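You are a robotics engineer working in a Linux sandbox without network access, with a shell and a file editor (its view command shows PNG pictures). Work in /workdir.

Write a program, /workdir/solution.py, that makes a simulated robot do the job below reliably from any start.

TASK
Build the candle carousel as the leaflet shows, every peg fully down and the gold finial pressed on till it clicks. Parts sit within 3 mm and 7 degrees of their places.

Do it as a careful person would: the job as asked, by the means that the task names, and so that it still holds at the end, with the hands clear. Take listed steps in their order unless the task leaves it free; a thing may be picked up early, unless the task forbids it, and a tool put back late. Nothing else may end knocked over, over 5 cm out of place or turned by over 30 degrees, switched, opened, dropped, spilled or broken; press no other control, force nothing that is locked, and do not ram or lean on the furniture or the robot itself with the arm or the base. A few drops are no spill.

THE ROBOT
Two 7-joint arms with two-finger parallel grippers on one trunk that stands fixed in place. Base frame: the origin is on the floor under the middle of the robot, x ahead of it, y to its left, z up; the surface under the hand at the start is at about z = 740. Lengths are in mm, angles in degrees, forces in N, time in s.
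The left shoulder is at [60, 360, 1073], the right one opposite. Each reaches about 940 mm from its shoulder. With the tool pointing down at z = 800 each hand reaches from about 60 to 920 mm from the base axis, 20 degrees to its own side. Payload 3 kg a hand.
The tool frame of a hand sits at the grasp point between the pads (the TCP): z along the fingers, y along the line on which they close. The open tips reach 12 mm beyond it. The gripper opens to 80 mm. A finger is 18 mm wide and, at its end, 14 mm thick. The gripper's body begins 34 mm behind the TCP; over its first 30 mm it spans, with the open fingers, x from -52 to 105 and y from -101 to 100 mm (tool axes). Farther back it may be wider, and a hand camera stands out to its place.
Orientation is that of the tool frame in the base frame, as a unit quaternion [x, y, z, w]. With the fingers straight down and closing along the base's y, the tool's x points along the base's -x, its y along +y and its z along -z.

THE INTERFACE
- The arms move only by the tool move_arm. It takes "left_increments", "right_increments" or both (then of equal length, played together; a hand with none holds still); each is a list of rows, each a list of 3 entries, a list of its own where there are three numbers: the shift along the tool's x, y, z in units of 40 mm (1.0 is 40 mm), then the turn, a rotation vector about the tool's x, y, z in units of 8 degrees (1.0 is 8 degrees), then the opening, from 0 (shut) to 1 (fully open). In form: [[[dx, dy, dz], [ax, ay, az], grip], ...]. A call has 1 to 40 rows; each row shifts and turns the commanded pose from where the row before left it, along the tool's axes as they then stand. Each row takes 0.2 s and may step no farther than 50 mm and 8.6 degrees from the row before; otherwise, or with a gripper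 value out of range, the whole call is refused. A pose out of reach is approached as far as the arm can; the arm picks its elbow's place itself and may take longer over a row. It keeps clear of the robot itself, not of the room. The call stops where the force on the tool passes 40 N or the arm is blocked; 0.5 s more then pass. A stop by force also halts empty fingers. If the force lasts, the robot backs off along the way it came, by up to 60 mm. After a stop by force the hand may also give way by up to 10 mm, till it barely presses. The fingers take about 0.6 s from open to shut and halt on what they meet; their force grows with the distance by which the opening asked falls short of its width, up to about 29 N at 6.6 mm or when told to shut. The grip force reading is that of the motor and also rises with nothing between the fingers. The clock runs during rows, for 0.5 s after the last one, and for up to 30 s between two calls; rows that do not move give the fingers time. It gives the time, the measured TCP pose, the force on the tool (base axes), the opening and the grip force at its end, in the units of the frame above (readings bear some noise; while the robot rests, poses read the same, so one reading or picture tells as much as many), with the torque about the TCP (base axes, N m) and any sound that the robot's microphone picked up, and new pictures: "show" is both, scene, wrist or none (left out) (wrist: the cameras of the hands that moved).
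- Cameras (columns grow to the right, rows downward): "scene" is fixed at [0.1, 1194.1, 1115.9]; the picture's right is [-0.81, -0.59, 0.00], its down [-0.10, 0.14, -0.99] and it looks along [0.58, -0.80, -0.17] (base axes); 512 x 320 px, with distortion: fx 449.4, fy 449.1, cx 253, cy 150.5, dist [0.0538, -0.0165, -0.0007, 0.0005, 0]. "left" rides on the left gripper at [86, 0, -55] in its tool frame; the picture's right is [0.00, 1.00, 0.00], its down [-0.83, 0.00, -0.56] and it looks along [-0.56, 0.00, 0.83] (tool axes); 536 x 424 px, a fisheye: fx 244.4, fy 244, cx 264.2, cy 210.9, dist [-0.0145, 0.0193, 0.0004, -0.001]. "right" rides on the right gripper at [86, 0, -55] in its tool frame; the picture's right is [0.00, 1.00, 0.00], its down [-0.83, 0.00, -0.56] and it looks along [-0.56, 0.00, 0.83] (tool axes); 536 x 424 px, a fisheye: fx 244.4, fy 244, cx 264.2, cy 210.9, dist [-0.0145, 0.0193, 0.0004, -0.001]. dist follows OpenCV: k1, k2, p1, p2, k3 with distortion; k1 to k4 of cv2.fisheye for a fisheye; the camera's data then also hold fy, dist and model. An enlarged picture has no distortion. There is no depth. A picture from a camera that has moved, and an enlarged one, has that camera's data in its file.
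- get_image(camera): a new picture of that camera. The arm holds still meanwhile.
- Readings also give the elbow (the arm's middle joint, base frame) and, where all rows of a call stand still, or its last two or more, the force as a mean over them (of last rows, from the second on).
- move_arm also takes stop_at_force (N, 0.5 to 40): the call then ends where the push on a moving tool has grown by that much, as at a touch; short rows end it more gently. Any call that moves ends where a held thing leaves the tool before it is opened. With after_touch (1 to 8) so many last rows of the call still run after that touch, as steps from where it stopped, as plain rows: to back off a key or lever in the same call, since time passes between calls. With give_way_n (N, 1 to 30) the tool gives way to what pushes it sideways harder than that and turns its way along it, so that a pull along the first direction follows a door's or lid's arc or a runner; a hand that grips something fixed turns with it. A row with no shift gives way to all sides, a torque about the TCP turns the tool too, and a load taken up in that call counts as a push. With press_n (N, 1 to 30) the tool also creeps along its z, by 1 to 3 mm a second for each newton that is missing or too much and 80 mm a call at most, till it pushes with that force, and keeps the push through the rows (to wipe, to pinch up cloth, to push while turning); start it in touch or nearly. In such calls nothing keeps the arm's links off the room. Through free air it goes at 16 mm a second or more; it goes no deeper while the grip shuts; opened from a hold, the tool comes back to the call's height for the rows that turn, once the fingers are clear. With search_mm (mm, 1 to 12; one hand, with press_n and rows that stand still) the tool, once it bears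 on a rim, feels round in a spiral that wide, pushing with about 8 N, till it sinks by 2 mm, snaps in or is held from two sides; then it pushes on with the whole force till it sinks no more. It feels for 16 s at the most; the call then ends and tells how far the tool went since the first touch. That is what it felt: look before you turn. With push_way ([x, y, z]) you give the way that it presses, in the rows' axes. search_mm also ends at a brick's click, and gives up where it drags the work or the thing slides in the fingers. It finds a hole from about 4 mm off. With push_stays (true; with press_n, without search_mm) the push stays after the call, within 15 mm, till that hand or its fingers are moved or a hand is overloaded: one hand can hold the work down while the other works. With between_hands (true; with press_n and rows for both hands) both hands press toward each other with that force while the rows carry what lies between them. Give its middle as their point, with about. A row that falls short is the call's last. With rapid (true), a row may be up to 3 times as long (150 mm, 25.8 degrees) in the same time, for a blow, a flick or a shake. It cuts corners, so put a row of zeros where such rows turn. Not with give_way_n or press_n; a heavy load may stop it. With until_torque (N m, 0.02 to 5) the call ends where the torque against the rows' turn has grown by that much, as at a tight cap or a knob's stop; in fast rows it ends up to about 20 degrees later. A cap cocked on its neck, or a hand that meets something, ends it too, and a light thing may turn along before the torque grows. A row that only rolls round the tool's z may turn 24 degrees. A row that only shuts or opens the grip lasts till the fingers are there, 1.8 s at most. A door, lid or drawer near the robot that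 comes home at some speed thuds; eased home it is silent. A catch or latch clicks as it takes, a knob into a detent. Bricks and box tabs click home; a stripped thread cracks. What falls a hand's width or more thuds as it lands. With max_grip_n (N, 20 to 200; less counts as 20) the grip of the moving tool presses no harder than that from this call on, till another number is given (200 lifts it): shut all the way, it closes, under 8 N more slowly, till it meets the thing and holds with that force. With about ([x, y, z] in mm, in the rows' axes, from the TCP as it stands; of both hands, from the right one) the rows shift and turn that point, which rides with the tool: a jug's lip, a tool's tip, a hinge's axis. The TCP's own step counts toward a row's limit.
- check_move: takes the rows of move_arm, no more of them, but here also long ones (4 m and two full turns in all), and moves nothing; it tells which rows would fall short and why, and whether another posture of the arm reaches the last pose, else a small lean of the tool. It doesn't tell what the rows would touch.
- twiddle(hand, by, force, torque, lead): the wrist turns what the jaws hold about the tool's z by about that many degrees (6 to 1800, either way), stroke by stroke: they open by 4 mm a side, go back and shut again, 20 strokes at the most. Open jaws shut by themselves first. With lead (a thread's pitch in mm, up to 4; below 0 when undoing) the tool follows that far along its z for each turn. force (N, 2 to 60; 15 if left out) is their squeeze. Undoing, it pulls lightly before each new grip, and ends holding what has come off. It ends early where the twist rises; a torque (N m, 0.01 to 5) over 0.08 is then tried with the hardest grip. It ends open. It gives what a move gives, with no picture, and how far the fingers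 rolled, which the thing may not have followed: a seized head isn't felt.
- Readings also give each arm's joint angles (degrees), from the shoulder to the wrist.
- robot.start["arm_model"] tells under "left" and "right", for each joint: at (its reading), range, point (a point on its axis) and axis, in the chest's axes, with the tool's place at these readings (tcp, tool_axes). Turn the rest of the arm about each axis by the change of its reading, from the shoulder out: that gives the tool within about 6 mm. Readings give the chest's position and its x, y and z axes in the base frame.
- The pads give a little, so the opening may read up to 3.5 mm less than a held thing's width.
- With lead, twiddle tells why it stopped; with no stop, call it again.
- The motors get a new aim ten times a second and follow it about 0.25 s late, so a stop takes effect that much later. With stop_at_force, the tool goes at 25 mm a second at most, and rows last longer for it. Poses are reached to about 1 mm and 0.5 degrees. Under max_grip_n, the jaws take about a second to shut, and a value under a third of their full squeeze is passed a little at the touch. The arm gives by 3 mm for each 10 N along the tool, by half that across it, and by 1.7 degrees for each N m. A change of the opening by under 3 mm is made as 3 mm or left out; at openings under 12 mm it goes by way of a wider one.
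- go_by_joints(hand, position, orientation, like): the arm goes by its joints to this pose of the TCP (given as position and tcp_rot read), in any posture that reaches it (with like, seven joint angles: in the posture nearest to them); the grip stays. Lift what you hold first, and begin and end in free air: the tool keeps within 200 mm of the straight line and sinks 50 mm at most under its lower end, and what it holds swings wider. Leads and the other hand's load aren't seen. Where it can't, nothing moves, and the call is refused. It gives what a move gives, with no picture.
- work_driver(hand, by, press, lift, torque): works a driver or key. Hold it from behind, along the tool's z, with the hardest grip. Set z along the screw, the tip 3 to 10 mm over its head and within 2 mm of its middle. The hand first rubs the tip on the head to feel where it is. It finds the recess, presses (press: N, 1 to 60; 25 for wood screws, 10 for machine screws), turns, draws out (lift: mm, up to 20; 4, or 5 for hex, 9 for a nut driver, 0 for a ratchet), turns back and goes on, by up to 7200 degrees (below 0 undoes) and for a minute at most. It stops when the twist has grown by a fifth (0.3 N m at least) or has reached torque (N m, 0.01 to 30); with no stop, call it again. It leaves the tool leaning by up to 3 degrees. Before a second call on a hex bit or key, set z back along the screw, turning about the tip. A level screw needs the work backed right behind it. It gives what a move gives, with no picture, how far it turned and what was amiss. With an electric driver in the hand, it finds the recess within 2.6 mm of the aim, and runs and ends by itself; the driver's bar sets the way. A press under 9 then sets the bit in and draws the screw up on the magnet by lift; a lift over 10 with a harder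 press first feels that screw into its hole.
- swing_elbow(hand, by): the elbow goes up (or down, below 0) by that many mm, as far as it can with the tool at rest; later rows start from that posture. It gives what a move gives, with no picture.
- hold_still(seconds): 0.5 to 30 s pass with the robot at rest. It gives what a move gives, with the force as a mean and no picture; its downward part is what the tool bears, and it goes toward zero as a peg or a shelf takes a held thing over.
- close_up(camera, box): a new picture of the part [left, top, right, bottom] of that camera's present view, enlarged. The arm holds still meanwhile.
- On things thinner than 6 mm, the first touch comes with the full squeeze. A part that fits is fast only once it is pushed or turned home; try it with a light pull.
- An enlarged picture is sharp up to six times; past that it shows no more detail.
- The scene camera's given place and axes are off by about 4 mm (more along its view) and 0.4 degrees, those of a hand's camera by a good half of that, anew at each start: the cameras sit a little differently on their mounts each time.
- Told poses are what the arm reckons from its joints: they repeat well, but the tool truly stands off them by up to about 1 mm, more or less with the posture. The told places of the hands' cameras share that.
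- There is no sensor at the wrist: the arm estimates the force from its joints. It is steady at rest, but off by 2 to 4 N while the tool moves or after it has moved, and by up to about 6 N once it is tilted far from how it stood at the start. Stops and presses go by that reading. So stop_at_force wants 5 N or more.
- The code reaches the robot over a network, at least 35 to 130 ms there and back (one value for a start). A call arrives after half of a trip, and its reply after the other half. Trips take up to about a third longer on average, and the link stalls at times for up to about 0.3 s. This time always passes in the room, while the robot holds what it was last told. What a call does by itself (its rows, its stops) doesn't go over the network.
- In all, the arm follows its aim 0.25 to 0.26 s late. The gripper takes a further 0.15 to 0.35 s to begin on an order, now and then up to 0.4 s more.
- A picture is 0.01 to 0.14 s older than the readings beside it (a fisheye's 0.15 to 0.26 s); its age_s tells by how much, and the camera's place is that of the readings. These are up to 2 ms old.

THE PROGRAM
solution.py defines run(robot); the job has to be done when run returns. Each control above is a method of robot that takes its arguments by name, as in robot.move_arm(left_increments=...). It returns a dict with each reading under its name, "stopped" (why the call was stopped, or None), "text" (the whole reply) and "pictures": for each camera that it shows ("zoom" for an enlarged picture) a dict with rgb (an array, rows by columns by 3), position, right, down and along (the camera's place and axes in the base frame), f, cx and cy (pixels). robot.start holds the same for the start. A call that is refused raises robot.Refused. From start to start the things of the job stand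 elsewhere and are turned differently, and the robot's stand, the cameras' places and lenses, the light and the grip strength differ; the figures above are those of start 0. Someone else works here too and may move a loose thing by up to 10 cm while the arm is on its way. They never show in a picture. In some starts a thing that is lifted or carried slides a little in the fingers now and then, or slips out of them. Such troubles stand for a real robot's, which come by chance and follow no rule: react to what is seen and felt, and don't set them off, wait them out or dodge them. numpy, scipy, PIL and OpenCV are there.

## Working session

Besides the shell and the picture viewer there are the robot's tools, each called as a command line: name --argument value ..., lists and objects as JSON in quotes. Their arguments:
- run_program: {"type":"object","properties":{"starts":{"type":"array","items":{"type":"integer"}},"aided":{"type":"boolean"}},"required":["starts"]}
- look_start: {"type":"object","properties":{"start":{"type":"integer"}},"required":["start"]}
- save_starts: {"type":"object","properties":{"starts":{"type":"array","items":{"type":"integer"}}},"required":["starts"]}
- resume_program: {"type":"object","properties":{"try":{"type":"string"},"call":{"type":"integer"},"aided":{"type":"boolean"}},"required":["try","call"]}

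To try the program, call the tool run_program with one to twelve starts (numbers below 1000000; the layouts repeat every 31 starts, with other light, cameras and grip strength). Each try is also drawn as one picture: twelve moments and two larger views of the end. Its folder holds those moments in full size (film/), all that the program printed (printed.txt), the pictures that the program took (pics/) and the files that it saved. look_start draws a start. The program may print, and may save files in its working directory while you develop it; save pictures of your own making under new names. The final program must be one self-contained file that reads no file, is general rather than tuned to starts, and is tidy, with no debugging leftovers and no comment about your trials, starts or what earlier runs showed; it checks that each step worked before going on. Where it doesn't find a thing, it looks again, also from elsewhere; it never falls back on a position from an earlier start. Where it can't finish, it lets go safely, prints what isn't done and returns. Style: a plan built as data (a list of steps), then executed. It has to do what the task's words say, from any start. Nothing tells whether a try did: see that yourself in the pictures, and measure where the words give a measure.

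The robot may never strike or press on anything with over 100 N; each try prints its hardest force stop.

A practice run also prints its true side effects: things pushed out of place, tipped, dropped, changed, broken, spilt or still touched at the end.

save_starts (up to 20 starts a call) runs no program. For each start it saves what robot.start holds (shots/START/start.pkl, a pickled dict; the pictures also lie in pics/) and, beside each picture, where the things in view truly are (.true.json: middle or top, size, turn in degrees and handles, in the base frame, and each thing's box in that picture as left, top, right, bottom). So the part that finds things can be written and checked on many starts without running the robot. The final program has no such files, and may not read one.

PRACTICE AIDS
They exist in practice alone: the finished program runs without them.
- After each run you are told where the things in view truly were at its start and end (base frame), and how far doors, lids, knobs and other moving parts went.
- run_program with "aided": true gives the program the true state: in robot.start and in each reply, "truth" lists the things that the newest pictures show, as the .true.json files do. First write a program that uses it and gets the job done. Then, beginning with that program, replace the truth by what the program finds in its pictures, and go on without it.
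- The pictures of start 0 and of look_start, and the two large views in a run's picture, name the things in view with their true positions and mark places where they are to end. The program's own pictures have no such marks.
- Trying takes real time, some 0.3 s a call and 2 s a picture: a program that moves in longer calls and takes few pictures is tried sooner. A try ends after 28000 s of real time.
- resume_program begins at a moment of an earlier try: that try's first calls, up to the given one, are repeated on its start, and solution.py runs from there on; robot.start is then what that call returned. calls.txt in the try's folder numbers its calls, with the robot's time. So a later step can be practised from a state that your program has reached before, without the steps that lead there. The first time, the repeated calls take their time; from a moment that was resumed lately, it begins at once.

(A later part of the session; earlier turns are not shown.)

```bash
cd /workdir; wc -l src/*; cat src/a_geometry.py src/b_shapes.py src/c_parts.py
```

```text
   112 src/a_geometry.py
   164 src/b_shapes.py
    78 src/c_parts.py
   232 src/d_vision.py
    42 src/e_hand.py
   214 src/f_arm.py
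    69 src/g_kinds.py
   261 src/h_scene.py
   112 src/i_grips.py
   310 src/j_plan.py
   150 src/k_work.py
   457 src/l_build.py
  2201 total
"""Builds the candle carousel: finds each part with the hand cameras, plans a grasp, sets it in and checks it."""
from copy import copy
from dataclasses import dataclass, replace
from functools import cache, cached_property
from itertools import product as combinations

import cv2
import numpy as np
from numpy.linalg import inv, norm
from scipy.ndimage import maximum_filter1d
from scipy.optimize import linear_sum_assignment
from scipy.spatial import ConvexHull, cKDTree
from scipy.spatial.transform import Rotation

# ---------------------------------------------------------------- geometry (stacks of 4 x 4 poses; mm, degrees)

UP = np.array([0.0, 0.0, 1.0])


def pose(rot=np.eye(3), at=(0, 0, 0)):
    T = np.zeros(np.broadcast_shapes(np.shape(rot)[:-2], np.shape(at)[:-1]) + (4, 4))
    T[..., :3, :3], T[..., :3, 3], T[..., 3, 3] = rot, at, 1
    return T


def shift(x=0.0, y=0.0, z=0.0):
    return pose(at=np.stack(np.broadcast_arrays(x, y, z), -1))


def spin(vector, about=(0, 0, 0)):
    """The turn by a rotation vector about a point."""
    vector, about = np.radians(vector), np.asarray(about, float)
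    R = Rotation.from_rotvec(vector.reshape(-1, 3)).as_matrix().reshape(vector.shape + (3,))
    return pose(R, about - (R @ about[..., None])[..., 0])


def turn(axis, degrees):
    return spin(np.multiply.outer(degrees, np.eye(3)['xyz'.index(axis)]))


def raised(T, height):
    return shift(z=height) @ T


def product(*stacks):
    """Every way of chaining one pose from each stack."""
    T = np.eye(4)[None]
    for stack in stacks:
        T = (T[:, None] @ np.reshape(stack, (1, -1, 4, 4))).reshape(-1, 4, 4)
    return T


def carry(T, points):
    points = np.asarray(points, float)
    return points @ np.swapaxes(T[..., :3, :3], -1, -2) + (T[..., :3, 3] if points.ndim == 1 else T[..., None, :3, 3])


def unit(v):
    return v / np.maximum(norm(v, axis=-1, keepdims=True), 1e-9)


def angle(a, b):
    return np.degrees(np.arccos(np.clip(np.sum(unit(a) * unit(b), -1), -1, 1)))


def rotation_of(T):
    vectors = Rotation.from_matrix(T[..., :3, :3].reshape(-1, 3, 3)).as_rotvec()
    return np.degrees(vectors).reshape(T.shape[:-2] + (3,))


def swing(a, b):
    """The smallest rotation vector that takes direction a to direction b."""
    return unit(np.cross(a, b)) * angle(a, b)[..., None]


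def apart(A, B):
    """The distance and the angle between poses."""
    between = inv(A) @ B
    return norm(between[..., :3, 3], axis=-1), norm(rotation_of(between), axis=-1)


def heading(T):
    return np.degrees(np.arctan2(T[..., 1, 0], T[..., 0, 0]))


def wrap(degrees, period=360):
    return (degrees + period / 2) % period - period / 2


def ring(radius, count, start=0.0):
    a = np.radians(start) + np.arange(count) * 2 * np.pi / count
    return radius * np.stack([np.cos(a), np.sin(a)], 1)


def round_about(count, start=0.0):
    return turn('z', start + np.arange(count) * 360 / count)


def corners(x, y, z):
    return np.array([(a, b, c) for a in x for b in y for c in z], float)


def round_of(points, radius):
    """The corners of a cube round each point."""
    return (np.reshape(points, (-1, 1, 3)) + corners(*[(-radius, radius)] * 3)).reshape(-1, 3)


def prism(outline, z0, z1):
    return np.array([(x, y, z) for z in (z0, z1) for x, y in outline], float)


SAME, DOWN = pose(), turn('y', 180)


# ---------------------------------------------------------------- models of the parts

WOOD, RED, GREEN, GOLD, WHITE, BLACK, STEEL, BLUE = range(8)
FACES = 18
NOTHING = np.zeros((0, FACES, 4))


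def planes_of(points):
    """The faces of a convex solid as FACES rows of [normal, offset], negative inside."""
    planes = ConvexHull(points).equations
    planes = planes[np.unique(planes.round(4) + 0.0, axis=0, return_index=True)[1]]
    return planes[np.arange(FACES) % len(planes)]


def place_planes(T, solids):
    return solids @ inv(T)


def depths(solids, points):
    """For each solid, about how far each point is outside it; negative inside."""
    return (solids[..., :3] @ points.T + solids[..., 3:]).max(1)


def hidden(points, eye, solids):
    """Which of the points some solid hides from the eye."""
    if not len(points) or not len(solids):
        return np.zeros(len(points), bool)
    at_eye = (solids[..., :3] @ eye + solids[..., 3] + 0.12).astype(np.float32)[..., None]
    rate = solids[..., :3].astype(np.float32) @ (points - eye).T.astype(np.float32)
    rate[np.abs(rate) < 1e-6] = 1e-6
    t = -at_eye / rate
    enter = np.where(rate < 0, t, 0).max(1)
    leave = np.where(rate > 0, t, 1).min(1)
    return (enter < leave).any(0)


class Shape:
    """A thing as convex solids, with points along its edges, its round sides and over its skin."""

    def __init__(self, step=1.5):
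        self.step = step
        self.solids = NOTHING
        self.edges = np.zeros((0, 13))    # point, tangent, two face normals, shows from any side
        self.sides = np.zeros((0, 5))     # axis x and y, height, radius, slope
        self.skin = np.zeros((0, 7))      # point, normal, ink

    def add(self, name, *columns):
        count = len(columns[0])
        columns = [np.broadcast_to(c, (count, np.shape(c)[-1] if np.ndim(c) else 1)) for c in columns]
        setattr(self, name, np.vstack([getattr(self, name), np.hstack(columns)]))

    def spaced(self, length, step):
        count = max(1, round(length / step))
        return ((np.arange(count) + 0.5) / count)[:, None]

    def circle(self, at, r, z, n1, n2, shows):
        way = ring(1, max(14, round(2 * np.pi * r / self.step)))
        zero = np.zeros((len(way), 1))
        normals = [np.hstack([way * n[0], zero + n[1]]) for n in (n1, n2)]
        self.add('edges', np.hstack([at + way * r, zero + z]), np.hstack([way[:, ::-1] * (-1, 1), zero]),
                 *normals, shows)

    def lathe(self, profile, at=(0, 0)):
        """A turned body from rows of (radius, height, ink of the stretch above), bottom first."""
        rows = [(0, *profile[0][1:])] + list(profile) + [(0, *profile[-1][1:])]
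        last = None
        for (r0, z0, ink), (r1, z1, _) in zip(rows, rows[1:]):
            n = unit(np.array([z1 - z0, r0 - r1], float))
            if last:
                self.circle(at, r0, z0, last[0], n, float(last[1] != ink or last[0] @ n < 0.6))
            last = n, ink
            for t in self.spaced(np.hypot(r1 - r0, z1 - z0), 2 * self.step)[:, 0]:
                r, z = r0 + t * (r1 - r0), z0 + t * (z1 - z0)
                way = ring(1, max(6, round(np.pi * r / self.step)))
                zero = np.zeros((len(way), 1))
                self.add('skin', np.hstack([at + way * r, zero + z]), np.hstack([way * n[0], zero + n[1]]), ink)
            if z1 > z0:
                t = self.spaced(z1 - z0, self.step)
                self.add('sides', t * 0 + at, z0 + t * (z1 - z0), r0 + t * (r1 - r0), (r0 - r1) / (z1 - z0))
                points = np.vstack([prism(at + ring(r, 16), z, z)[:16] for r, z in ((r0, z0), (r1, z1))])
                self.solids = np.concatenate([self.solids, [planes_of(points)]])
        return self

    def bore(self, at, r, z, up=1):
        """The mouth of a round hole in a face."""
        self.circle(at, r, z, (0, up), (0, up), 1.0)
        self.skin = self.skin[norm(self.skin[:, :3] - (*at, z), axis=1) > r + 0.5]
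        return self

    def wire(self, a, b):
        a, b = np.array(a, float), np.array(b, float)
        self.add('edges', a + self.spaced(norm(b - a), self.step) * (b - a), unit(b - a), -UP, (1, 0, 0), 1.0)

    def slot(self, outline):
        """The mouth of a many-sided hole in a top face."""
        for a, b in zip(outline, np.roll(outline, 1, 0)):
            self.add('edges', a + self.spaced(norm(b - a), self.step) * (b - a), unit(b - a), UP, UP, 1.0)
        self.skin = self.skin[norm(self.skin[:, :3] - outline.mean(0), axis=1) > 5]

    def block(self, points, ink, flank=None):
        """A convex body; flank is the ink of its upright faces."""
        hull = ConvexHull(points)
        normals = hull.equations[:, :3]
        for i, face in enumerate(hull.simplices):
            for k, j in enumerate(hull.neighbors[i]):
                a, b = points[np.delete(face, k)]
                bend = normals[i] @ normals[j]
                if i < j and bend < 0.9999:
                    t = self.spaced(norm(b - a), self.step)
                    self.add('edges', a + t * (b - a), unit(b - a), normals[i], normals[j], float(bend < 0.6))
        planes = planes_of(points)
        for plane in np.unique(planes, axis=0):
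            n, on = plane[:3], points[np.abs(points @ plane[:3] + plane[3]) < 1e-3]
            u = unit(on[norm(on - on[0], axis=1).argsort()[1]] - on[0])
            axes = np.array([u, np.cross(n, u)])
            flat = (on - on[0]) @ axes.T
            a, b = [lo + self.spaced(hi - lo, 2 * self.step) * (hi - lo) for lo, hi in zip(flat.min(0), flat.max(0))]
            grid = on[0] + (a[:, None] * axes[0] + b[None] * axes[1]).reshape(-1, 3)
            grid = grid[(grid @ planes[:, :3].T + planes[:, 3]).max(1) < 1e-3]
            self.add('skin', grid, n, ink if flank is None or abs(n[2]) > 0.5 else flank)
        self.solids = np.concatenate([self.solids, [planes]])
        return self

    def box(self, x, y, half_x, half_y, z0, z1, ink):
        return self.block(corners((x - half_x, x + half_x), (y - half_y, y + half_y), (z0, z1)), ink)

    def include(self, other, T):
        """Adds another shape, upright at T."""
        R, edges, skin = T[:3, :3].T, other.edges, other.skin
        self.add('edges', carry(T, edges[:, :3]), *[edges[:, k:k + 3] @ R for k in (3, 6, 9)], edges[:, 12:])
        self.add('skin', carry(T, skin[:, :3]), skin[:, 3:6] @ R, skin[:, 6:])
        self.add('sides', carry(T, other.sides[:, :3]), other.sides[:, 3:])
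        self.solids = np.concatenate([self.solids, place_planes(T, other.solids)])

    @cached_property
    def middle(self):
        return self.skin[:, :3].mean(0)

    def inside(self, points):
        return (depths(self.solids, points) < -0.01).any(0)

    def joined(self):
        """Drops the edges and the skin that lie in the joints between blocks."""
        point, step = self.edges[:, :3], 0.2 * (self.edges[:, 6:9] - self.edges[:, 9:12])
        self.edges = self.edges[~(self.inside(point + step) | self.inside(point - step))]
        self.skin = self.skin[~self.inside(self.skin[:, :3] + 0.2 * self.skin[:, 3:6])]
        return self

    def outline(self, eye):
        """Points and tangents of the edges that show from the eye (own axes)."""
        e = self.edges
        sight = unit(eye - e[:, :3])
        a, b = np.sum(sight * e[:, 6:9], 1), np.sum(sight * e[:, 9:12], 1)
        rows = [e[((a * b < 0) | (e[:, 12] > 0)) & (np.maximum(a, b) > 0.05), :6]]
        x, y, z, r, slope = self.sides.T
        reach = (r - slope * (eye[2] - z)) / np.maximum(np.hypot(eye[0] - x, eye[1] - y), 1e-6)
        for side in (-1, 1):
            a = np.arctan2(eye[1] - y, eye[0] - x) + side * np.arccos(np.clip(reach, -1, 1))
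            c, s = np.cos(a), np.sin(a)
            row = np.stack([x + r * c, y + r * s, z, -slope * c, -slope * s, z * 0 + 1], 1)
            rows.append(row[np.abs(reach) < 0.95])
        return np.vstack(rows)


def plinth_shape():
    shape = Shape(2).lathe([(94.3, 0, RED), (94.3, 3, RED), (92, 6, RED), (92, 20, WOOD)]).bore((0, 0), 3.1, 20)
    for hole, cup in zip(ring(68, 3), ring(74, 3, 60)):
        shape.bore(hole, 4.1, 20).lathe([(10.5, 20, GOLD), (10.5, 33, GOLD)], cup).bore(cup, 6.55, 33)
    return shape


def turntable_shape():
    shape = Shape(1.5).lathe([(2, 0, STEEL), (3, 2, STEEL), (3, 12, GOLD), (8, 12, GOLD), (8, 14, GREEN),
                              (46, 14, GREEN), (46, 25, GREEN), (6, 25, WOOD), (6, 80.5, WOOD), (3, 85.5, STEEL),
                              (3, 138, STEEL), (1.8, 140, STEEL)])
    for hole in ring(30, 3, 60):
        shape.bore(hole, 3.1, 25).bore(hole, 3.1, 14, -1)
    return shape


def snowman_shape():
    return Shape(1).lathe([(2, 0, WOOD), (3, 2, WOOD), (3, 10, WHITE), (7.7, 10, WHITE), (11.45, 15.3, WHITE),
                           (11.45, 26, WHITE), (8.1, 31.9, RED), (9.3, 31.9, RED), (9.3, 35.4, RED),
                           (7.7, 35.4, WHITE), (8.9, 39, WHITE), (8.5, 45, WHITE), (6.6, 48.2, BLACK),
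                           (9.75, 48.2, BLACK), (9.75, 50.2, BLACK), (6.15, 50.2, BLACK), (5.5, 60, BLACK)])


def pillar_shape():
    return Shape(1.2).lathe([(2, 0, WOOD), (4, 3, WOOD), (4, 12, RED), (8.45, 12, RED), (8.45, 23.8, RED), (6, 28.3, RED),
                             (8.4, 41.8, RED), (8.4, 62.2, RED), (6, 75.7, RED), (8.45, 80.2, RED), (8.45, 92, RED),
                             (4, 92, WOOD), (4, 101, WOOD), (2, 104, WOOD)])


def candle_shape():
    return Shape(1).lathe([(5.1, 0, WHITE), (6.4, 2, WHITE), (6.4, 52.9, WHITE), (2.4, 58.2, WHITE)])


def canopy_shape():
    shape = Shape(1.5)
    arm = np.vstack([ring(12.5, 16, -90)[:9] + (68, 0), [(7.217, 12.5), (-0.01, 0), (7.217, -12.5)]])
    for T in round_about(3):
        shape.block(carry(T, prism(arm, 0, 8)), WOOD, RED)
    shape.joined()
    for hole, r in [((0, 0), 3.55)] + [(hole, 4.45) for hole in ring(68, 3)]:
        shape.bore(hole, r, 8).bore(hole, r, 0, -1)
    return shape


def hub_shape():
    shape = Shape(1).lathe([(27.85, 0, RED), (27.85, 24, RED), (3, 24, WOOD), (3, 31, WOOD), (2, 33, WOOD)])
    for T in round_about(6):
        shape.slot(carry(T, [(13.9, -2.6, 24), (24.1, -2.6, 24), (24.1, 2.6, 24), (13.9, 2.6, 24)]))
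    return shape.bore((0, 0), 3.1, 0, -1)


def finial_shape():
    return Shape(1).lathe([(7.95, 0, GOLD), (7.95, 11, GOLD), (5.1, 14.9, GOLD), (10.45, 21.1, GOLD), (10.45, 30, GOLD),
                           (0.7, 42.2, GOLD)]).bore((0, 0), 3.3, 0, -1)


def vane_shape():
    blade = [(x, side * y) for x, y in ((35.4, 5.8), (99.1, 18.45), (104.7, 10)) for side in (1, -1)]
    shape = Shape(1.2).box(17.75, 0, 22.75, 4.4, 0, 9.9, WOOD).box(0, 0, 5, 2.45, -12, 0.01, WOOD)
    return shape.block(carry(shift(z=4.75) @ turn('x', 29), prism(blade, -1.15, 1.15)), WOOD).joined()


def left_tray_shape():
    shape = Shape(2).box(0, 0, 149.7, 129.7, 0, 8, WOOD).box(-60, 90, 68, 13, 8, 21, WOOD)
    return shape.box(-105, -35, 13, 68, 8, 19.5, WOOD).box(85, 66, 23, 23, 8, 21, WOOD)


def right_tray_shape():
    shape = Shape(2).box(0, 0, 149.7, 129.7, 0, 8, WOOD).box(-65, -60, 63, 13, 8, 22, WOOD)
    for x in range(-125, 126, 50):
        shape.box(x, 110, 9, 10.5, 8, 22, WOOD).box(x, 73, 4, 2.3, 8, 21, WOOD)
    return shape


def leaflet_shape():
    return Shape(2).block(carry(shift(z=4.5) @ turn('y', 28.5), corners((0, 4), (-210, 210), (0, 298))), WHITE)
```

```bash
cd /workdir; cat src/d_vision.py src/e_hand.py
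```

```text
# ---------------------------------------------------------------- pictures

MOUNT = shift(85.6, 0, -54.7) @ turn('y', -34.15) @ turn('z', 90)
OPPONENT = np.array([[1 / 3, 1 / 3, 1 / 3], [1.5, -1.5, 0], [0, -1.5, 1.5]], np.float32)


WAYS = 8
# For each ink the range of log brightness over its surroundings, of log red / green and of log blue / green.
INKS = {WOOD: ((-2, 2), (0.02, 0.36), (-0.45, -0.14)), RED: ((-3, 2), (0.42, 3), (-0.35, 0.3)),
        GREEN: ((-3, 2), (-3, -0.15), (-0.6, -0.12)), GOLD: ((-3, 2), (0.08, 0.7), (-3, -0.55)),
        WHITE: ((-0.2, 3), (-0.03, 0.15), (-0.12, 0.06)), BLACK: ((-4, 0), (-0.05, 0.1), (-0.06, 0.11)),
        STEEL: ((-3, 3), (-0.15, 0.2), (-0.2, 0.15)), BLUE: ((-1, 1), (-0.26, -0.1), (0.1, 0.24))}


def sample(image, uv):
    uv = np.ascontiguousarray(uv, np.float32)
    flat = uv.reshape(-1, uv.shape[-2], 2)
    out = cv2.remap(image, flat, None, cv2.INTER_LINEAR, borderMode=cv2.BORDER_REPLICATE)
    return out.reshape(uv.shape[:-1] + image.shape[2:])


def camera_pose(picture):
    axes = np.column_stack([picture['right'], picture['down'], picture['along']])
    return pose(Rotation.from_matrix(axes).as_matrix(), picture['position'])


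class View:
    """A picture with its camera's pose and the solids of the hand that took it."""

    def __init__(self, picture, T, hand=NOTHING, tool=None):
        self.picture, self.T, self.hand, self.tool = picture, T, hand, tool
        self.eye, self.f = T[:3, 3], picture['f']
        self.size = np.array(picture['rgb'].shape[1::-1])
        self.rgb = picture['rgb'].astype(np.float32)
        self.blurred = {}

    def within(self, frame):
        """The same view, told in the axes of another frame."""
        view = copy(self)
        view.T, view.hand = inv(frame) @ self.T, place_planes(inv(frame), self.hand)
        view.eye = view.T[:3, 3]
        return view

    def project(self, points):
        p = (np.asarray(points, float) - self.eye) @ self.T[:3, :3]
        pic = self.picture
        if pic.get('model') == 'fisheye':
            r = np.hypot(p[..., 0], p[..., 1]) + 1e-9
            t = np.arctan2(r, p[..., 2])
            scale = t * (1 + sum(k * t ** (2 * i + 2) for i, k in enumerate(pic['dist']))) / r
        else:
            scale = 1 / np.maximum(p[..., 2], 1e-3)
        return p[..., :2] * scale[..., None] * (pic['f'], pic.get('fy', pic['f'])) + (pic['cx'], pic['cy'])

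    def holds(self, uv, margin=3):
        return ((uv > margin) & (uv < self.size - 1 - margin)).all(-1)

    def scale(self, point):
        """Pixels to the millimetre at a point."""
        return self.f / max((point - self.eye) @ self.T[:3, 2], 0.5 * norm(point - self.eye))

    def level(self, blur):
        blur = round(2 * np.log2(max(blur, 0.7))) / 2
        if blur not in self.blurred:
            self.blurred[blur] = cv2.GaussianBlur(cv2.transform(self.rgb, OPPONENT), (0, 0), 2 ** blur)
        return self.blurred[blur]

    @cached_property
    def colour(self):
        r, g, b = cv2.split(np.log(cv2.GaussianBlur(self.rgb, (0, 0), 1) + 10))
        light = (r + g + b) / 3
        return light - cv2.blur(light, (161, 161)), r - g, b - g

    @cached_property
    def paint(self):
        """For each ink, how well each pixel matches it."""
        def match(ranges):
            off = [(c - np.clip(c, *r)) / s for c, r, s in zip(self.colour, ranges, (0.25, 0.05, 0.05))]
            return np.exp(-0.5 * sum(o * o for o in off))
        return np.stack([match(INKS[ink]) for ink in sorted(INKS)])

    @cached_property
    def gaps(self):
        """For each direction, how far each pixel is from an edge that runs that way."""
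        image = self.level(1)
        slopes = np.stack([cv2.Sobel(image, -1, *d) * np.float32([1, 0.5, 0.5]) for d in ((1, 0), (0, 1))])
        grain = cv2.medianBlur(np.uint8(np.minimum(5 * norm(slopes, axis=0).max(2), 255)), 41) / 5
        dx, dy = 100 * slopes / np.maximum(0.08 * (image[..., 0] + 20), 2.2 * grain)[..., None]
        edge = cv2.Canny(dx.astype(np.int16), dy.astype(np.int16), 100, 180, L2gradient=True) > 0
        way = np.arctan2(2 * (dx * dy).sum(2), (dx * dx - dy * dy).sum(2)) / (2 * np.pi) * WAYS
        masks = [np.uint8(~edge | (np.abs(wrap(way - k, WAYS)) > 0.9)) for k in range(WAYS)]
        return np.stack([cv2.distanceTransform(mask, cv2.DIST_L2, 3) for mask in masks])

    def look_up(self, maps, layers, points):
        u, v = np.moveaxis(np.clip(self.project(points) + 0.5, 0, self.size - 1).astype(int), -1, 0)
        return maps[layers, v, u]

    def visible(self, points, solids):
        keep = self.holds(self.project(points))
        keep[keep] = ~hidden(points[keep], self.eye, np.concatenate([solids, self.hand]))
        return keep


def mosaic(wide, tiles, centre, half, pitch):
    """A picture straight down from the wide view's place, pieced together from it and its enlarged tiles."""
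    count, f = int(2 * half / pitch), (wide.eye[2] - centre[2]) / pitch
    cx, cy = (wide.eye[:2] - centre[:2]) * (1, -1) / pitch + count / 2
    u, v = np.meshgrid(np.arange(count), np.arange(count))
    points = np.stack([wide.eye[0] + (u - cx) * pitch, wide.eye[1] - (v - cy) * pitch, u * 0 + centre[2]], -1)
    coarse = sample(wide.rgb, wide.project(points))
    rgb, total = coarse * 1e-3, np.full((count, count, 1), 1e-3)
    for tile in tiles:
        uv = tile.project(points)
        weight = np.clip(np.minimum(uv - 2, tile.size - 3 - uv).min(-1, keepdims=True) / 30, 0, 1)
        patch = sample(tile.rgb, uv) * weight
        rgb, total = rgb + patch * (coarse * weight).sum((0, 1)) / (patch.sum((0, 1)) + 1), total + weight
    return View({'rgb': rgb / total, 'f': f, 'cx': cx, 'cy': cy}, pose(at=wide.eye) @ turn('x', 180), wide.hand)


def trace(view, rows, reach):
    """Looks across each model edge for the picture's edge: its place, normal, offset and strength."""
    uv = view.project(rows[:, :3])
    along = unit(view.project(rows[:, :3] + 0.1 * rows[:, 3:6]) - uv)
    across = along[:, ::-1] * (-1, 1)
    step = max(0.7, reach / 5)
    s = np.arange(-12, 13) * step
    grid = uv[:, None] + s[None, :, None] * across[:, None]
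    image = view.level(0.7 * step)
    lines = [sample(image, grid + k * 1.5 * step * along[:, None]) for k in (-1, 0, 1)]
    mean = sum(lines) / 3
    change = norm(mean[:, 2:] - mean[:, :-2], axis=2)
    slant = norm(lines[2] - lines[0], axis=2)[:, 1:-1] / 1.5
    left, mid, right = change[:, :-2], change[:, 1:-1], change[:, 2:]
    clean = np.maximum(mid - slant[:, 1:-1], 0) * (mid >= left) * (mid > right) / (mean[:, 2:-2, 0] + 20)
    strength = clean ** 2 / (clean ** 2 + 0.06 ** 2)
    offset = s[2:-2] + step * 0.5 * (left - right) / np.minimum(left - 2 * mid + right, -1e-6) * (clean > 0)
    best = (strength * np.exp(-0.5 * (offset / reach) ** 2)).argmax(1)
    pick = np.arange(len(uv)), best
    return uv + offset[pick][:, None] * across, across, offset[pick], strength[pick]


def placed(rows, T, count):
    """At most so many of the rows of point, directions and ink, moved by T."""
    rows = rows[np.linspace(0, len(rows) - 1, min(count, len(rows))).astype(int)]
    return np.hstack([carry(T, rows[:, :3]), rows[:, 3:6] @ T[:3, :3].T, rows[:, -1:]])


def edges_in(view, shape, T, solids, count=900):
    """The model's edge points that the view can see."""
    rows = placed(shape.outline(carry(inv(T), view.eye)), T, count)
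    return rows[view.visible(rows[:, :3], np.concatenate([place_planes(T, shape.solids), solids]))]


def rate(shape, poses, views, reach, solids=NOTHING, count=100):
    """How well the pictures bear out each of some poses that lie near the first one, from 0 to 1."""
    T, moves = poses[0], poses @ inv(poses[0])
    edge, paint, edge_count, paint_count = np.zeros(len(poses)), np.zeros(len(poses)), 0, 0
    for view in views:
        rows = edges_in(view, shape, T, solids, count)
        if len(rows) < 3:
            continue
        along = view.project(rows[:, :3] + 0.1 * rows[:, 3:6]) - view.project(rows[:, :3])
        ways = np.round(np.arctan2(along[:, 0], -along[:, 1]) / np.pi * WAYS).astype(int) % WAYS
        gaps = view.look_up(view.gaps, ways, carry(moves, rows[:, :3])) / max(reach * view.scale(rows[0, :3]), 1)
        edge, edge_count = edge + (1 / (1 + gaps * gaps)).sum(1), edge_count + len(rows)
        facing = np.sum(shape.skin[:, 3:6] * unit(carry(inv(T), view.eye) - shape.skin[:, :3]), 1) > 0.3
        rows = placed(shape.skin[facing], T, count // 2)
        rows = rows[view.visible(rows[:, :3], np.concatenate([place_planes(T, shape.solids), solids]))]
        paint = paint + view.look_up(view.paint, rows[:, 6].astype(int), carry(moves, rows[:, :3])).sum(1)
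        paint_count += len(rows)
    return edge / (edge_count + 0.1 * count) * (0.2 + 0.8 * paint / (paint_count + 1))


def polish(shape, T, views, spreads, slack, solids=NOTHING):
    """A random search round T in ever smaller spreads (mm); slack caps its steps (mm, degrees)."""
    random = np.random.default_rng(0)
    for spread in spreads:
        arms = carry(T, shape.skin[::5, :3]) - carry(T, shape.middle)
        inertia, axes = np.linalg.eigh(np.eye(3) * np.sum(arms * arms) - arms.T @ arms)
        steps = random.normal(size=(300, 6)) * spread * (np.arange(300) > 0)[:, None]
        steps[:, 3:] = steps[:, 3:] * np.minimum(np.degrees(np.sqrt(len(arms) / inertia)), 5) @ axes.T
        steps *= np.minimum(1, np.array(slack) / steps.std(0))

        def moved(step):
            return pose(at=step[..., :3]) @ spin(step[..., 3:], carry(T, shape.middle)) @ T
        score = rate(shape, moved(steps), views, 0.6 * spread, solids, 160)
        T = moved(steps[np.argsort(-score)[:5]].mean(0))
    return T


def fit(shape, T, views, reaches, slack, solids=NOTHING, expected=None, middle=None):
    """The pose near T at which the model's edges lie on the pictures' edges.

    slack (mm, degrees) is how far it is likely to be from the expected pose, turning about its middle.
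    """
    start, middle = T if expected is None else expected, shape.middle if middle is None else middle
    prior = np.diag(1 / np.array(slack, float) ** 2)
    for reach in reaches:
        matches = []
        for view in views:
            rows = edges_in(view, shape, T, solids)
            if len(rows) > 5:
                scale = view.scale(carry(T, middle))
                spot, across, _, strength = trace(view, rows, max(reach * scale, 1.0))
                matches.append((view, carry(inv(T), rows[:, :3]), spot, across, strength, max(reach * scale / 2, 0.6)))
        for _ in range(3):
            pivot = carry(T, middle)
            H = prior.copy()
            pull = prior @ np.concatenate([carry(start, middle) - pivot, rotation_of(start @ inv(T))])
            for view, points, spot, across, strength, spread in matches:
                P = carry(T, points)
                uv = view.project(P)
                slope = np.sum((view.project(P + 0.01 * np.eye(3)[:, None]) - uv) * across, 2).T / 0.01
                J = np.hstack([slope, np.radians(np.cross(P - pivot, slope))])
                miss = np.sum((spot - uv) * across, 1)
                weight = strength / (1 + (miss / spread) ** 2) ** 2 / (2 * spread) ** 2
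                H += J.T @ (J * weight[:, None])
                pull += J.T @ (miss * weight)
            step = np.linalg.solve(H, pull)
            T = shift(*step[:3]) @ spin(step[3:], pivot) @ T
    return T


def locate(shape, T, views, solids, slack, wide, middle=None):
    """The score and the pose of a thing that should be within slack of T, but may have shifted by the wide slack."""
    found = []
    for start, leeway, bonus in ((T, slack, 0.05), (polish(shape, T, views, (4, 3, 2, 1.4, 1, 0.7), wide, solids), wide, 0)):
        P = fit(shape, start, views, (1.5, 1, 0.6, 0.4, 0.3), leeway, solids, middle=middle)
        found.append((rate(shape, P[None], views, 0.4, solids, 300)[0], bonus, P))
    return max(found, key=lambda row: row[0] + row[1])[::2]


# ---------------------------------------------------------------- the hand

CAMERA = Shape(4).block(np.vstack([corners((25,), (-14, 14), (-105, -80)), corners((80, 108), (-15, 15), (-80, -45))]), BLACK)


def pads_shape(width):
    """The finger pads, with those edges that the hand's own camera sees sharply."""
    shape = Shape(0.5)
    for side in (-1, 1):
        shape.box(0, side * (width / 2 + 4.5), 8.5, 3.5, -4.3, 9.4, BLACK)
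    shape.edges = shape.edges[:0]
    for ends in (((-9, 1, -4.8), (-9, 8, -4.8)), ((9, 1, 9.95), (9, 8.5, 9.95)),
                 ((9, 9.28, -4.3), (9, 9.28, 9.4)), ((-8.5, 8.24, -4.8), (8, 8.24, -4.8))):
        for side in (-1, 1):
            shape.wire(*[(x, side * (width / 2 + y), z) for x, y, z in ends])
    return shape


@cache
def hand_shape(width):
    """The hand and wrist in the tool frame, with the fingers (the first four solids) that far apart."""
    shape, w = Shape(3), width / 2
    for side in (-1, 1):
        shape.block(corners((-9, 9), (side * w, side * (w + 14.5)), (-7, 12)), BLACK)
        shape.block(np.vstack([corners((-9, 9), (side * (w + 8), side * (w + 15)), (-3,)),
                               corners((-10.5, 10.5), (side * (w + 14), side * (w + 26)), (-20, -35))]), WHITE)
    shape.step = 5
    shape.block(np.vstack([corners((-20, 20), (-101, 101), (-34,)), corners((-28, 28), (-101, 101), (-105,))]), WHITE)
    shape.box(-40, 0, 12, 17, -82, -41, BLACK).box(0, 0, 30, 88, -145, -105, WHITE)
    shape.block(prism(ring(57, 12), -270, -105), WHITE)
    return shape


@cache
def hand_points(width):
    """Points all over the hand and its camera."""
    points = np.vstack([rows[:, :3] for shape in (hand_shape(width), CAMERA) for rows in (shape.edges, shape.skin)])
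    tips = corners((-9, 0, 9), [side * (width / 2 + y) for side in (-1, 1) for y in (0, 7, 14.5)], (12,))
    grain = np.where(points[:, 2:] > -30, 3, np.where(points[:, 2:] > -110, 6, 14))
    return np.vstack([tips, points[np.unique(np.hstack([points // grain, grain]), axis=0, return_index=True)[1]]])
```

```bash
cd /workdir; cat src/f_arm.py src/g_kinds.py
```

```text
# ---------------------------------------------------------------- the arms

UPPER_ARM, FOREARM, WRIST_OFFSET, HAND_LENGTH = 326.6, 392.8, 88, 207
LONGEST = 714    # the distance from shoulder to wrist that is not to be passed


class Trouble(Exception):
    """A step did not go as it should."""


def across(v, axis):
    return v - axis * np.sum(v * axis, -1, keepdims=True)


class Arm:
    """One arm: its reach, its moves, its fingers and its camera."""

    def __init__(self, robot, side):
        self.robot, self.side, self.reading = robot, side, robot.start
        self.sign = 1 if side == 'left' else -1
        chest = pose(np.transpose(robot.start['chest axes']), robot.start['chest position'])
        self.shoulder = carry(chest, robot.start['arm_model'][side]['point'][0])
        self.home = shift(620, 540 * self.sign, 1140) @ DOWN
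        self.lens, self.mount, self.opening = robot.start['pictures'][side], MOUNT, self.width()
        self.aim = self.told()               # the pose that the arm has last been told to hold
        self.load, self.hold = None, None    # the thing in the fingers, and the grip on it
        self.trying, self.failures = None, []    # the pose that it is working toward, and those that came to nothing
        self.heard, self.offsets = '', []    # the sounds since it took the thing; how the camera's told place was off

    def read(self, name):
        return np.array(self.reading[f'{self.side}_{name}'], float)

    def told(self):
        return pose(Rotation.from_quat(self.read('tcp_rot')).as_matrix(), self.read('position'))

    def width(self):
        return float(self.read('width'))

    # Reach

    def wrist(self, T):
        """With the elbow up: the place of the wrist, and the way from there along the forearm."""
        z = T[..., :3, 2]
        back = T[..., :3, 3] - HAND_LENGTH * z
        forearm = self.shoulder - back
        for _ in range(3):
            inward = self.shoulder - back - WRIST_OFFSET * unit(across(forearm, z))
            span = norm(inward, axis=-1, keepdims=True)
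            rise = np.arccos(np.clip((FOREARM ** 2 + span ** 2 - UPPER_ARM ** 2) / (2 * FOREARM * span), -1, 1)) + 0.2
            forearm = np.cos(rise) * unit(inward) + np.sin(rise) * unit(across(UP, unit(inward)))
        return self.shoulder - inward, forearm

    def posture(self, T):
        """The wrist's distance from the shoulder, its bend, and the winding of the last joint."""
        wrist, forearm = self.wrist(T)
        x, y = np.sum(forearm * T[..., :3, 0], -1), np.sum(forearm * T[..., :3, 1], -1)
        winding = wrap(np.degrees(np.arctan2(y, x)) + 45 * self.sign) - 45 * self.sign
        return norm(wrist - self.shoulder, axis=-1), angle(-forearm, T[..., :3, 2]), winding

    def plain_joints(self, T):
        """The joint angles for a pose with the elbow straight up."""
        (wrist, forearm), (span, bend, winding) = self.wrist(T), self.posture(T)
        out, under = wrist - self.shoulder, unit(across(-UP, forearm))
        cosines = [(UPPER_ARM ** 2 + b ** 2 - c ** 2) / (2 * UPPER_ARM * b) for b, c in ((span, FOREARM), (FOREARM, span))]
        at_shoulder, at_elbow = np.degrees(np.arccos(np.clip(cosines, -1, 1)))
        sweep, roll = np.degrees(np.arctan2([out[1], T[:3, 2] @ np.cross(under, forearm)], [out[0], T[:3, 2] @ under]))
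        return np.array([-self.sign * sweep, angle(out, UP) - at_shoulder - 14.6, 0, 206.7 - at_elbow,
                         -self.sign * roll, bend, self.sign * winding])

    def wound_up(self):
        return np.abs(self.read('joint angles') - self.plain_joints(self.aim))[[0, 2]].max() > 55

    def strain(self, T, lenient=False):
        """How near the poses are to the arm's limits; infinite beyond them."""
        span, bend, winding = self.posture(T)
        nearness = np.stack([(span - LONGEST) / 50 + 1, (400 - span) / 110, (50 - bend) / 35, (bend - 115) / 35,
                             (np.abs(winding + 45 * self.sign) - 100) / 55])
        return np.where(nearness.max(0) < 1 + 0.08 * lenient, 1.5 * np.sum(np.maximum(nearness, 0) ** 2, 0), np.inf)

    def drawn_in(self, T):
        """The poses, drawn toward the shoulder where the arm is too short for them."""
        inward = self.shoulder - self.wrist(T)[0]
        return pose(at=unit(inward) * np.maximum(norm(inward, axis=-1, keepdims=True) - LONGEST - 2, 0)) @ T

    # Moves

    def split(self, T):
        """A pose as position, lean and a yaw that is counted the way the last joint winds."""
        lean, out = swing(-UP, T[:3, 2]), T[:3, 3] - self.shoulder
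        near = np.degrees(np.arctan2(out[1], out[0])) + self.posture(T)[2]
        return np.array([*T[:3, 3], *lean, near + wrap(heading(spin(-lean) @ T @ DOWN) - near)])

    def line(self, start, end, pace=45.0):
        """Poses from start to end, a row's length apart."""
        a, b = self.split(start), self.split(end)
        if apart(start, end)[1] < 20:
            b[6] = a[6] + wrap(b[6] - a[6])
        count = int(np.ceil(max(norm((b - a)[:3]) / pace, norm((b - a)[3:]) / min(pace, 7.5), 1)))
        v = a + (b - a) * np.linspace(0, 1, count + 1)[1:, None]
        return pose(at=v[:, :3]) @ spin(v[:, 3:6]) @ turn('z', v[:, 6]) @ DOWN

    def path(self, stops, pace=45.0):
        return np.concatenate([self.line(a, b, pace) for a, b in zip([self.aim, *stops], stops)])

    def rows(self, path):
        steps = inv(np.concatenate([[self.aim], path[:-1]])) @ path
        grip = float(np.clip(self.opening / 80, 0, 1))
        rows = [[(step[:3, 3] / 40).tolist(), (rotation_of(step) / 8).tolist(), grip] for step in steps]
        return {f'{self.side}_increments': rows}

    def reaches(self, *stops):
        path = self.path(stops)
        reply = self.robot.check_move(**self.rows(path[::-1 - (len(path) - 1) // 40][::-1]))
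        if 'fall short' in reply['text']: LOG.append(('   ' + reply['text'][:260], 0, stops[-1], 'reach'))  #DEV
        return 'fall short' not in reply['text']

    def note(self, reply, T):
        """Takes in the reply to a move to T; tells whether the tool got there."""
        self.reading, self.heard = reply, self.heard + str(reply.get('heard', ''))
        miss = inv(T) @ self.told()
        arrived = not reply['stopped'] and norm(miss[:3, 3]) < 5 and norm(rotation_of(miss)) < 4
        self.aim = T @ pose(at=miss[:3, 3] / 4) @ spin(rotation_of(miss) / 4) if arrived else self.told()
        if self.load and self.width() < max(0.4 * self.hold['width'], self.hold['width'] - 12):
            self.load.state, self.load.T, self.load = 'lost', self.told(), None
            raise Trouble(f'a part slipped out of the {self.side} hand')
        return arrived

    def go(self, *stops, pace=45.0, **options):
        """Moves through the poses; tells whether it got to the last one."""
        path = self.path(stops, pace)
        parts = [path[first:first + 40] for first in range(0, len(path), 40)]
        return all(self.note(self.robot.move_arm(**self.rows(part), **options), part[-1]) for part in parts)

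    def swing_to(self, T):
        """Goes to a pose by the joints, in a plain elbow-up posture; tells whether it got there."""
        try:
            reply = self.robot.go_by_joints(hand=self.side, position=T[:3, 3].tolist(), like=self.plain_joints(T).tolist(),
                                            orientation=Rotation.from_matrix(T[:3, :3]).as_quat().tolist())
        except self.robot.Refused:
            return False
        arrived = self.note(reply, T)
        self.aim = self.told()
        return arrived

    def lift_elbow(self):
        return self.note(self.robot.swing_elbow(hand=self.side, by=200), self.aim)

    def lower(self, level, force, pace=1.5):
        """Goes straight down to a level, or till it bears on something with that force; gives the level it got to."""
        for _ in range(4):
            before = self.told()[2, 3]
            if self.go(raised(self.aim, level - self.aim[2, 3]), pace=pace, stop_at_force=force):
                break
            if before - self.told()[2, 3] < 0.8:
                break
        return self.told()[2, 3]

    def fingers(self, opening):
        self.opening = opening
        self.go(self.aim)

    def points(self):
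        """Points all over the hand and what it holds, in the tool's axes."""
        load = [carry(inv(self.hold['held']), self.load.kind.points[::4])] if self.load else []
        return np.vstack([hand_points(round(self.width())), *load])

    # The camera

    def seen(self, picture):
        tool = camera_pose(picture) @ inv(MOUNT)
        self.offsets.append((self.told() - tool)[:3, 3])
        tool = pose(at=np.median(self.offsets, 0)) @ tool
        return View(picture, tool @ self.mount, place_planes(tool, hand_shape(round(self.width())).solids), tool)

    def view(self):
        return self.seen(self.robot.get_image(camera=self.side)['pictures'][self.side])

    def zoom(self, points):
        """An enlarged picture that takes in the points."""
        wide = View(self.lens, self.told() @ self.mount)
        uv = np.clip(wide.project(points), 0, wide.size)
        middle, half = (uv.min(0) + uv.max(0)) / 2, np.maximum(np.ptp(uv, axis=0) / 2, 30)
        box = np.clip([middle - half, middle + half + 1], 0, wide.size).astype(int).ravel().tolist()
        return self.seen(self.robot.close_up(camera=self.side, box=box)['pictures']['zoom'])

    def view_load(self):
        return self.zoom(carry(self.told() @ inv(self.hold['held']), self.load.kind.points))

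    def station(self, centre, distance):
        """A pose from which the camera looks down on a point, past the fingers."""
        stands = pose(at=centre) @ turn('y', np.arange(15, -45, -5)) @ DOWN
        stands = stands @ shift(*(distance * np.array([0.31, 0, -0.95]) - MOUNT[:3, 3]))
        return self.drawn_in(stands[np.argmin(np.minimum(self.strain(stands), 9) + 0.07 * np.arange(len(stands)))])

    def calibrate(self):
        """Finds how the camera truly sits, from the finger pads in its picture, if they show well."""
        self.fingers(44)
        width = self.width()
        pads, view = pads_shape(width), self.zoom(carry(self.told(), corners((-14, 14), (-38, 38), (-12, 14))))
        view.hand = NOTHING
        T = polish(pads, view.tool, [view], (4, 3, 2, 1, 0.5), (4, 4, 4, 0.01, 0.01, 0.01))
        T = fit(pads, T, [view], (0.6, 0.4, 0.2, 0.15, 0.15), (4, 4, 4, 0.1, 0.1, 0.15))
        self.fingers(80)
        LOG.append(('pads', rate(pads, T[None], [view], 0.25)[0], inv(view.tool) @ T, 'calibrate'))  #DEV
        if rate(pads, T[None], [view], 0.25)[0] > 0.6:
            self.mount = inv(T) @ view.T

    def sheet(self, centre, half):
        """A sharp picture of the square of table round a point."""
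        quarters = [corners((-15 * i, half * i), (-15 * j, half * j), (0,)) for i in (-1, 1) for j in (-1, 1)]
        tiles = quarters if half > 150 else [np.vstack(quarters)]
        return mosaic(self.view(), [self.zoom(centre + tile) for tile in tiles], centre, half, 0.6)


# ---------------------------------------------------------------- the kinds of things

FREE, FLAT = (6, 6, 6, 20, 20, 20), (6, 6, 0.3, 0.2, 0.2, 10)


@dataclass(eq=False)
class Kind:
    """What all things of one sort share."""
    name: str
    shape: Shape
    count: int
    fold: int            # it looks the same after 1 / fold of a turn; 0 for a round thing
    key: tuple           # a point in it and that point's ink, to tell where to search
    rests: np.ndarray    # the ways it comes to rest
    pitch: float = 3.0   # the search's step
    slack: tuple = FREE
    yaws: float = 360    # the range of headings that is searched

    @cached_property
    def points(self):
        return np.vstack([self.shape.skin[:, :3], self.shape.edges[:, :3]])

    @cached_property
    def radius(self):
        return norm(self.points - self.shape.middle, axis=1).max()

    @cached_property
    def resting(self):
        """Its poses on a surface at height 0, with the key point over the origin."""
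        poses = []
        for rest in self.rests:
            points, key = carry(rest, self.points), carry(rest, self.key[:3])
            span = self.yaws if abs(rest[2, 2]) < 0.999 or self.fold == 1 else 360 / self.fold if self.fold else 1
            step = np.degrees(1.7 * self.pitch / norm((points - key)[:, :2], axis=1).max())
            yaws = turn('z', np.arange(-span / 2, span / 2, step))
            poses.append(yaws @ shift(-key[0], -key[1], -points[:, 2].min()) @ rest)
        return np.concatenate(poses)


def tipped(*degrees, axis='y'):
    return turn(axis, np.array(degrees, float))


LEAFLET = Kind('leaflet', leaflet_shape(), 1, 1, (30, 0, 55, WHITE), tipped(0), 12, FLAT, 50)
LEFT_TRAY = Kind('left tray', left_tray_shape(), 1, 1, (-30, 20, 8, WOOD), tipped(0), 12, FLAT)
RIGHT_TRAY = Kind('right tray', right_tray_shape(), 1, 1, (0, -20, 8, WOOD), tipped(0), 12, FLAT)
PLINTH = Kind('plinth', plinth_shape(), 1, 3, (60, 35, 20, WOOD), tipped(0), 6, FLAT)
TURNTABLE = Kind('turntable', turntable_shape(), 1, 3, (0, 0, 25, GREEN), tipped(0, 18, 110), 6)
SNOWMAN = Kind('snowman', snowman_shape(), 3, 0, (0, 0, 22, WHITE), tipped(0, 68, 94))
PILLAR = Kind('pillar', pillar_shape(), 3, 0, (0, 0, 52, RED), tipped(0, 90))
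CANDLE = Kind('candle', candle_shape(), 3, 0, (0, 0, 35, WHITE), tipped(0, 90))
CANOPY = Kind('canopy', canopy_shape(), 1, 3, (0, 0, 8, WOOD), tipped(0), 5)
HUB = Kind('hub', hub_shape(), 1, 6, (0, 0, 12, RED), tipped(0, 14, 90, 162), 4)
FINIAL = Kind('finial', finial_shape(), 1, 0, (0, 0, 24, GOLD), tipped(0, 84))
VANE = Kind('vane', vane_shape(), 6, 1, (50, 0, 5, WOOD),
            tipped(8, -5, 3, 0, -7, -6) @ tipped(-31, -81, 158, 131, 90, -125, axis='x'), 4.5)
OVER = spin((180, 0, 0), (0, 0, 4.85))    # after this turn only its tenon tells a vane from what it was
TRAYS = LEFT_TRAY, RIGHT_TRAY
FITTINGS = LEAFLET, *TRAYS, PLINTH
PARTS = TURNTABLE, HUB, PILLAR, CANOPY, FINIAL, SNOWMAN, CANDLE, VANE

# Where the trays hold parts, and how well a picture must bear out that one is there.
HOLDERS = {TURNTABLE: (LEFT_TRAY, product(shift(85, 66, 9), round_about(12)[:4]), 0.4),
           PILLAR: (LEFT_TRAY, shift([-115, -60, -5], 90, 9), 0.15),
           CANOPY: (LEFT_TRAY, shift([5], -52, 16), 0.4),
           CANDLE: (RIGHT_TRAY, shift([-115, -65, -15], -60, 8.5), 0.2),
           VANE: (RIGHT_TRAY, shift(np.arange(-125, 126, 50), 110, 23.6) @ turn('z', -90) @ turn('y', 3), 0.38)}
```

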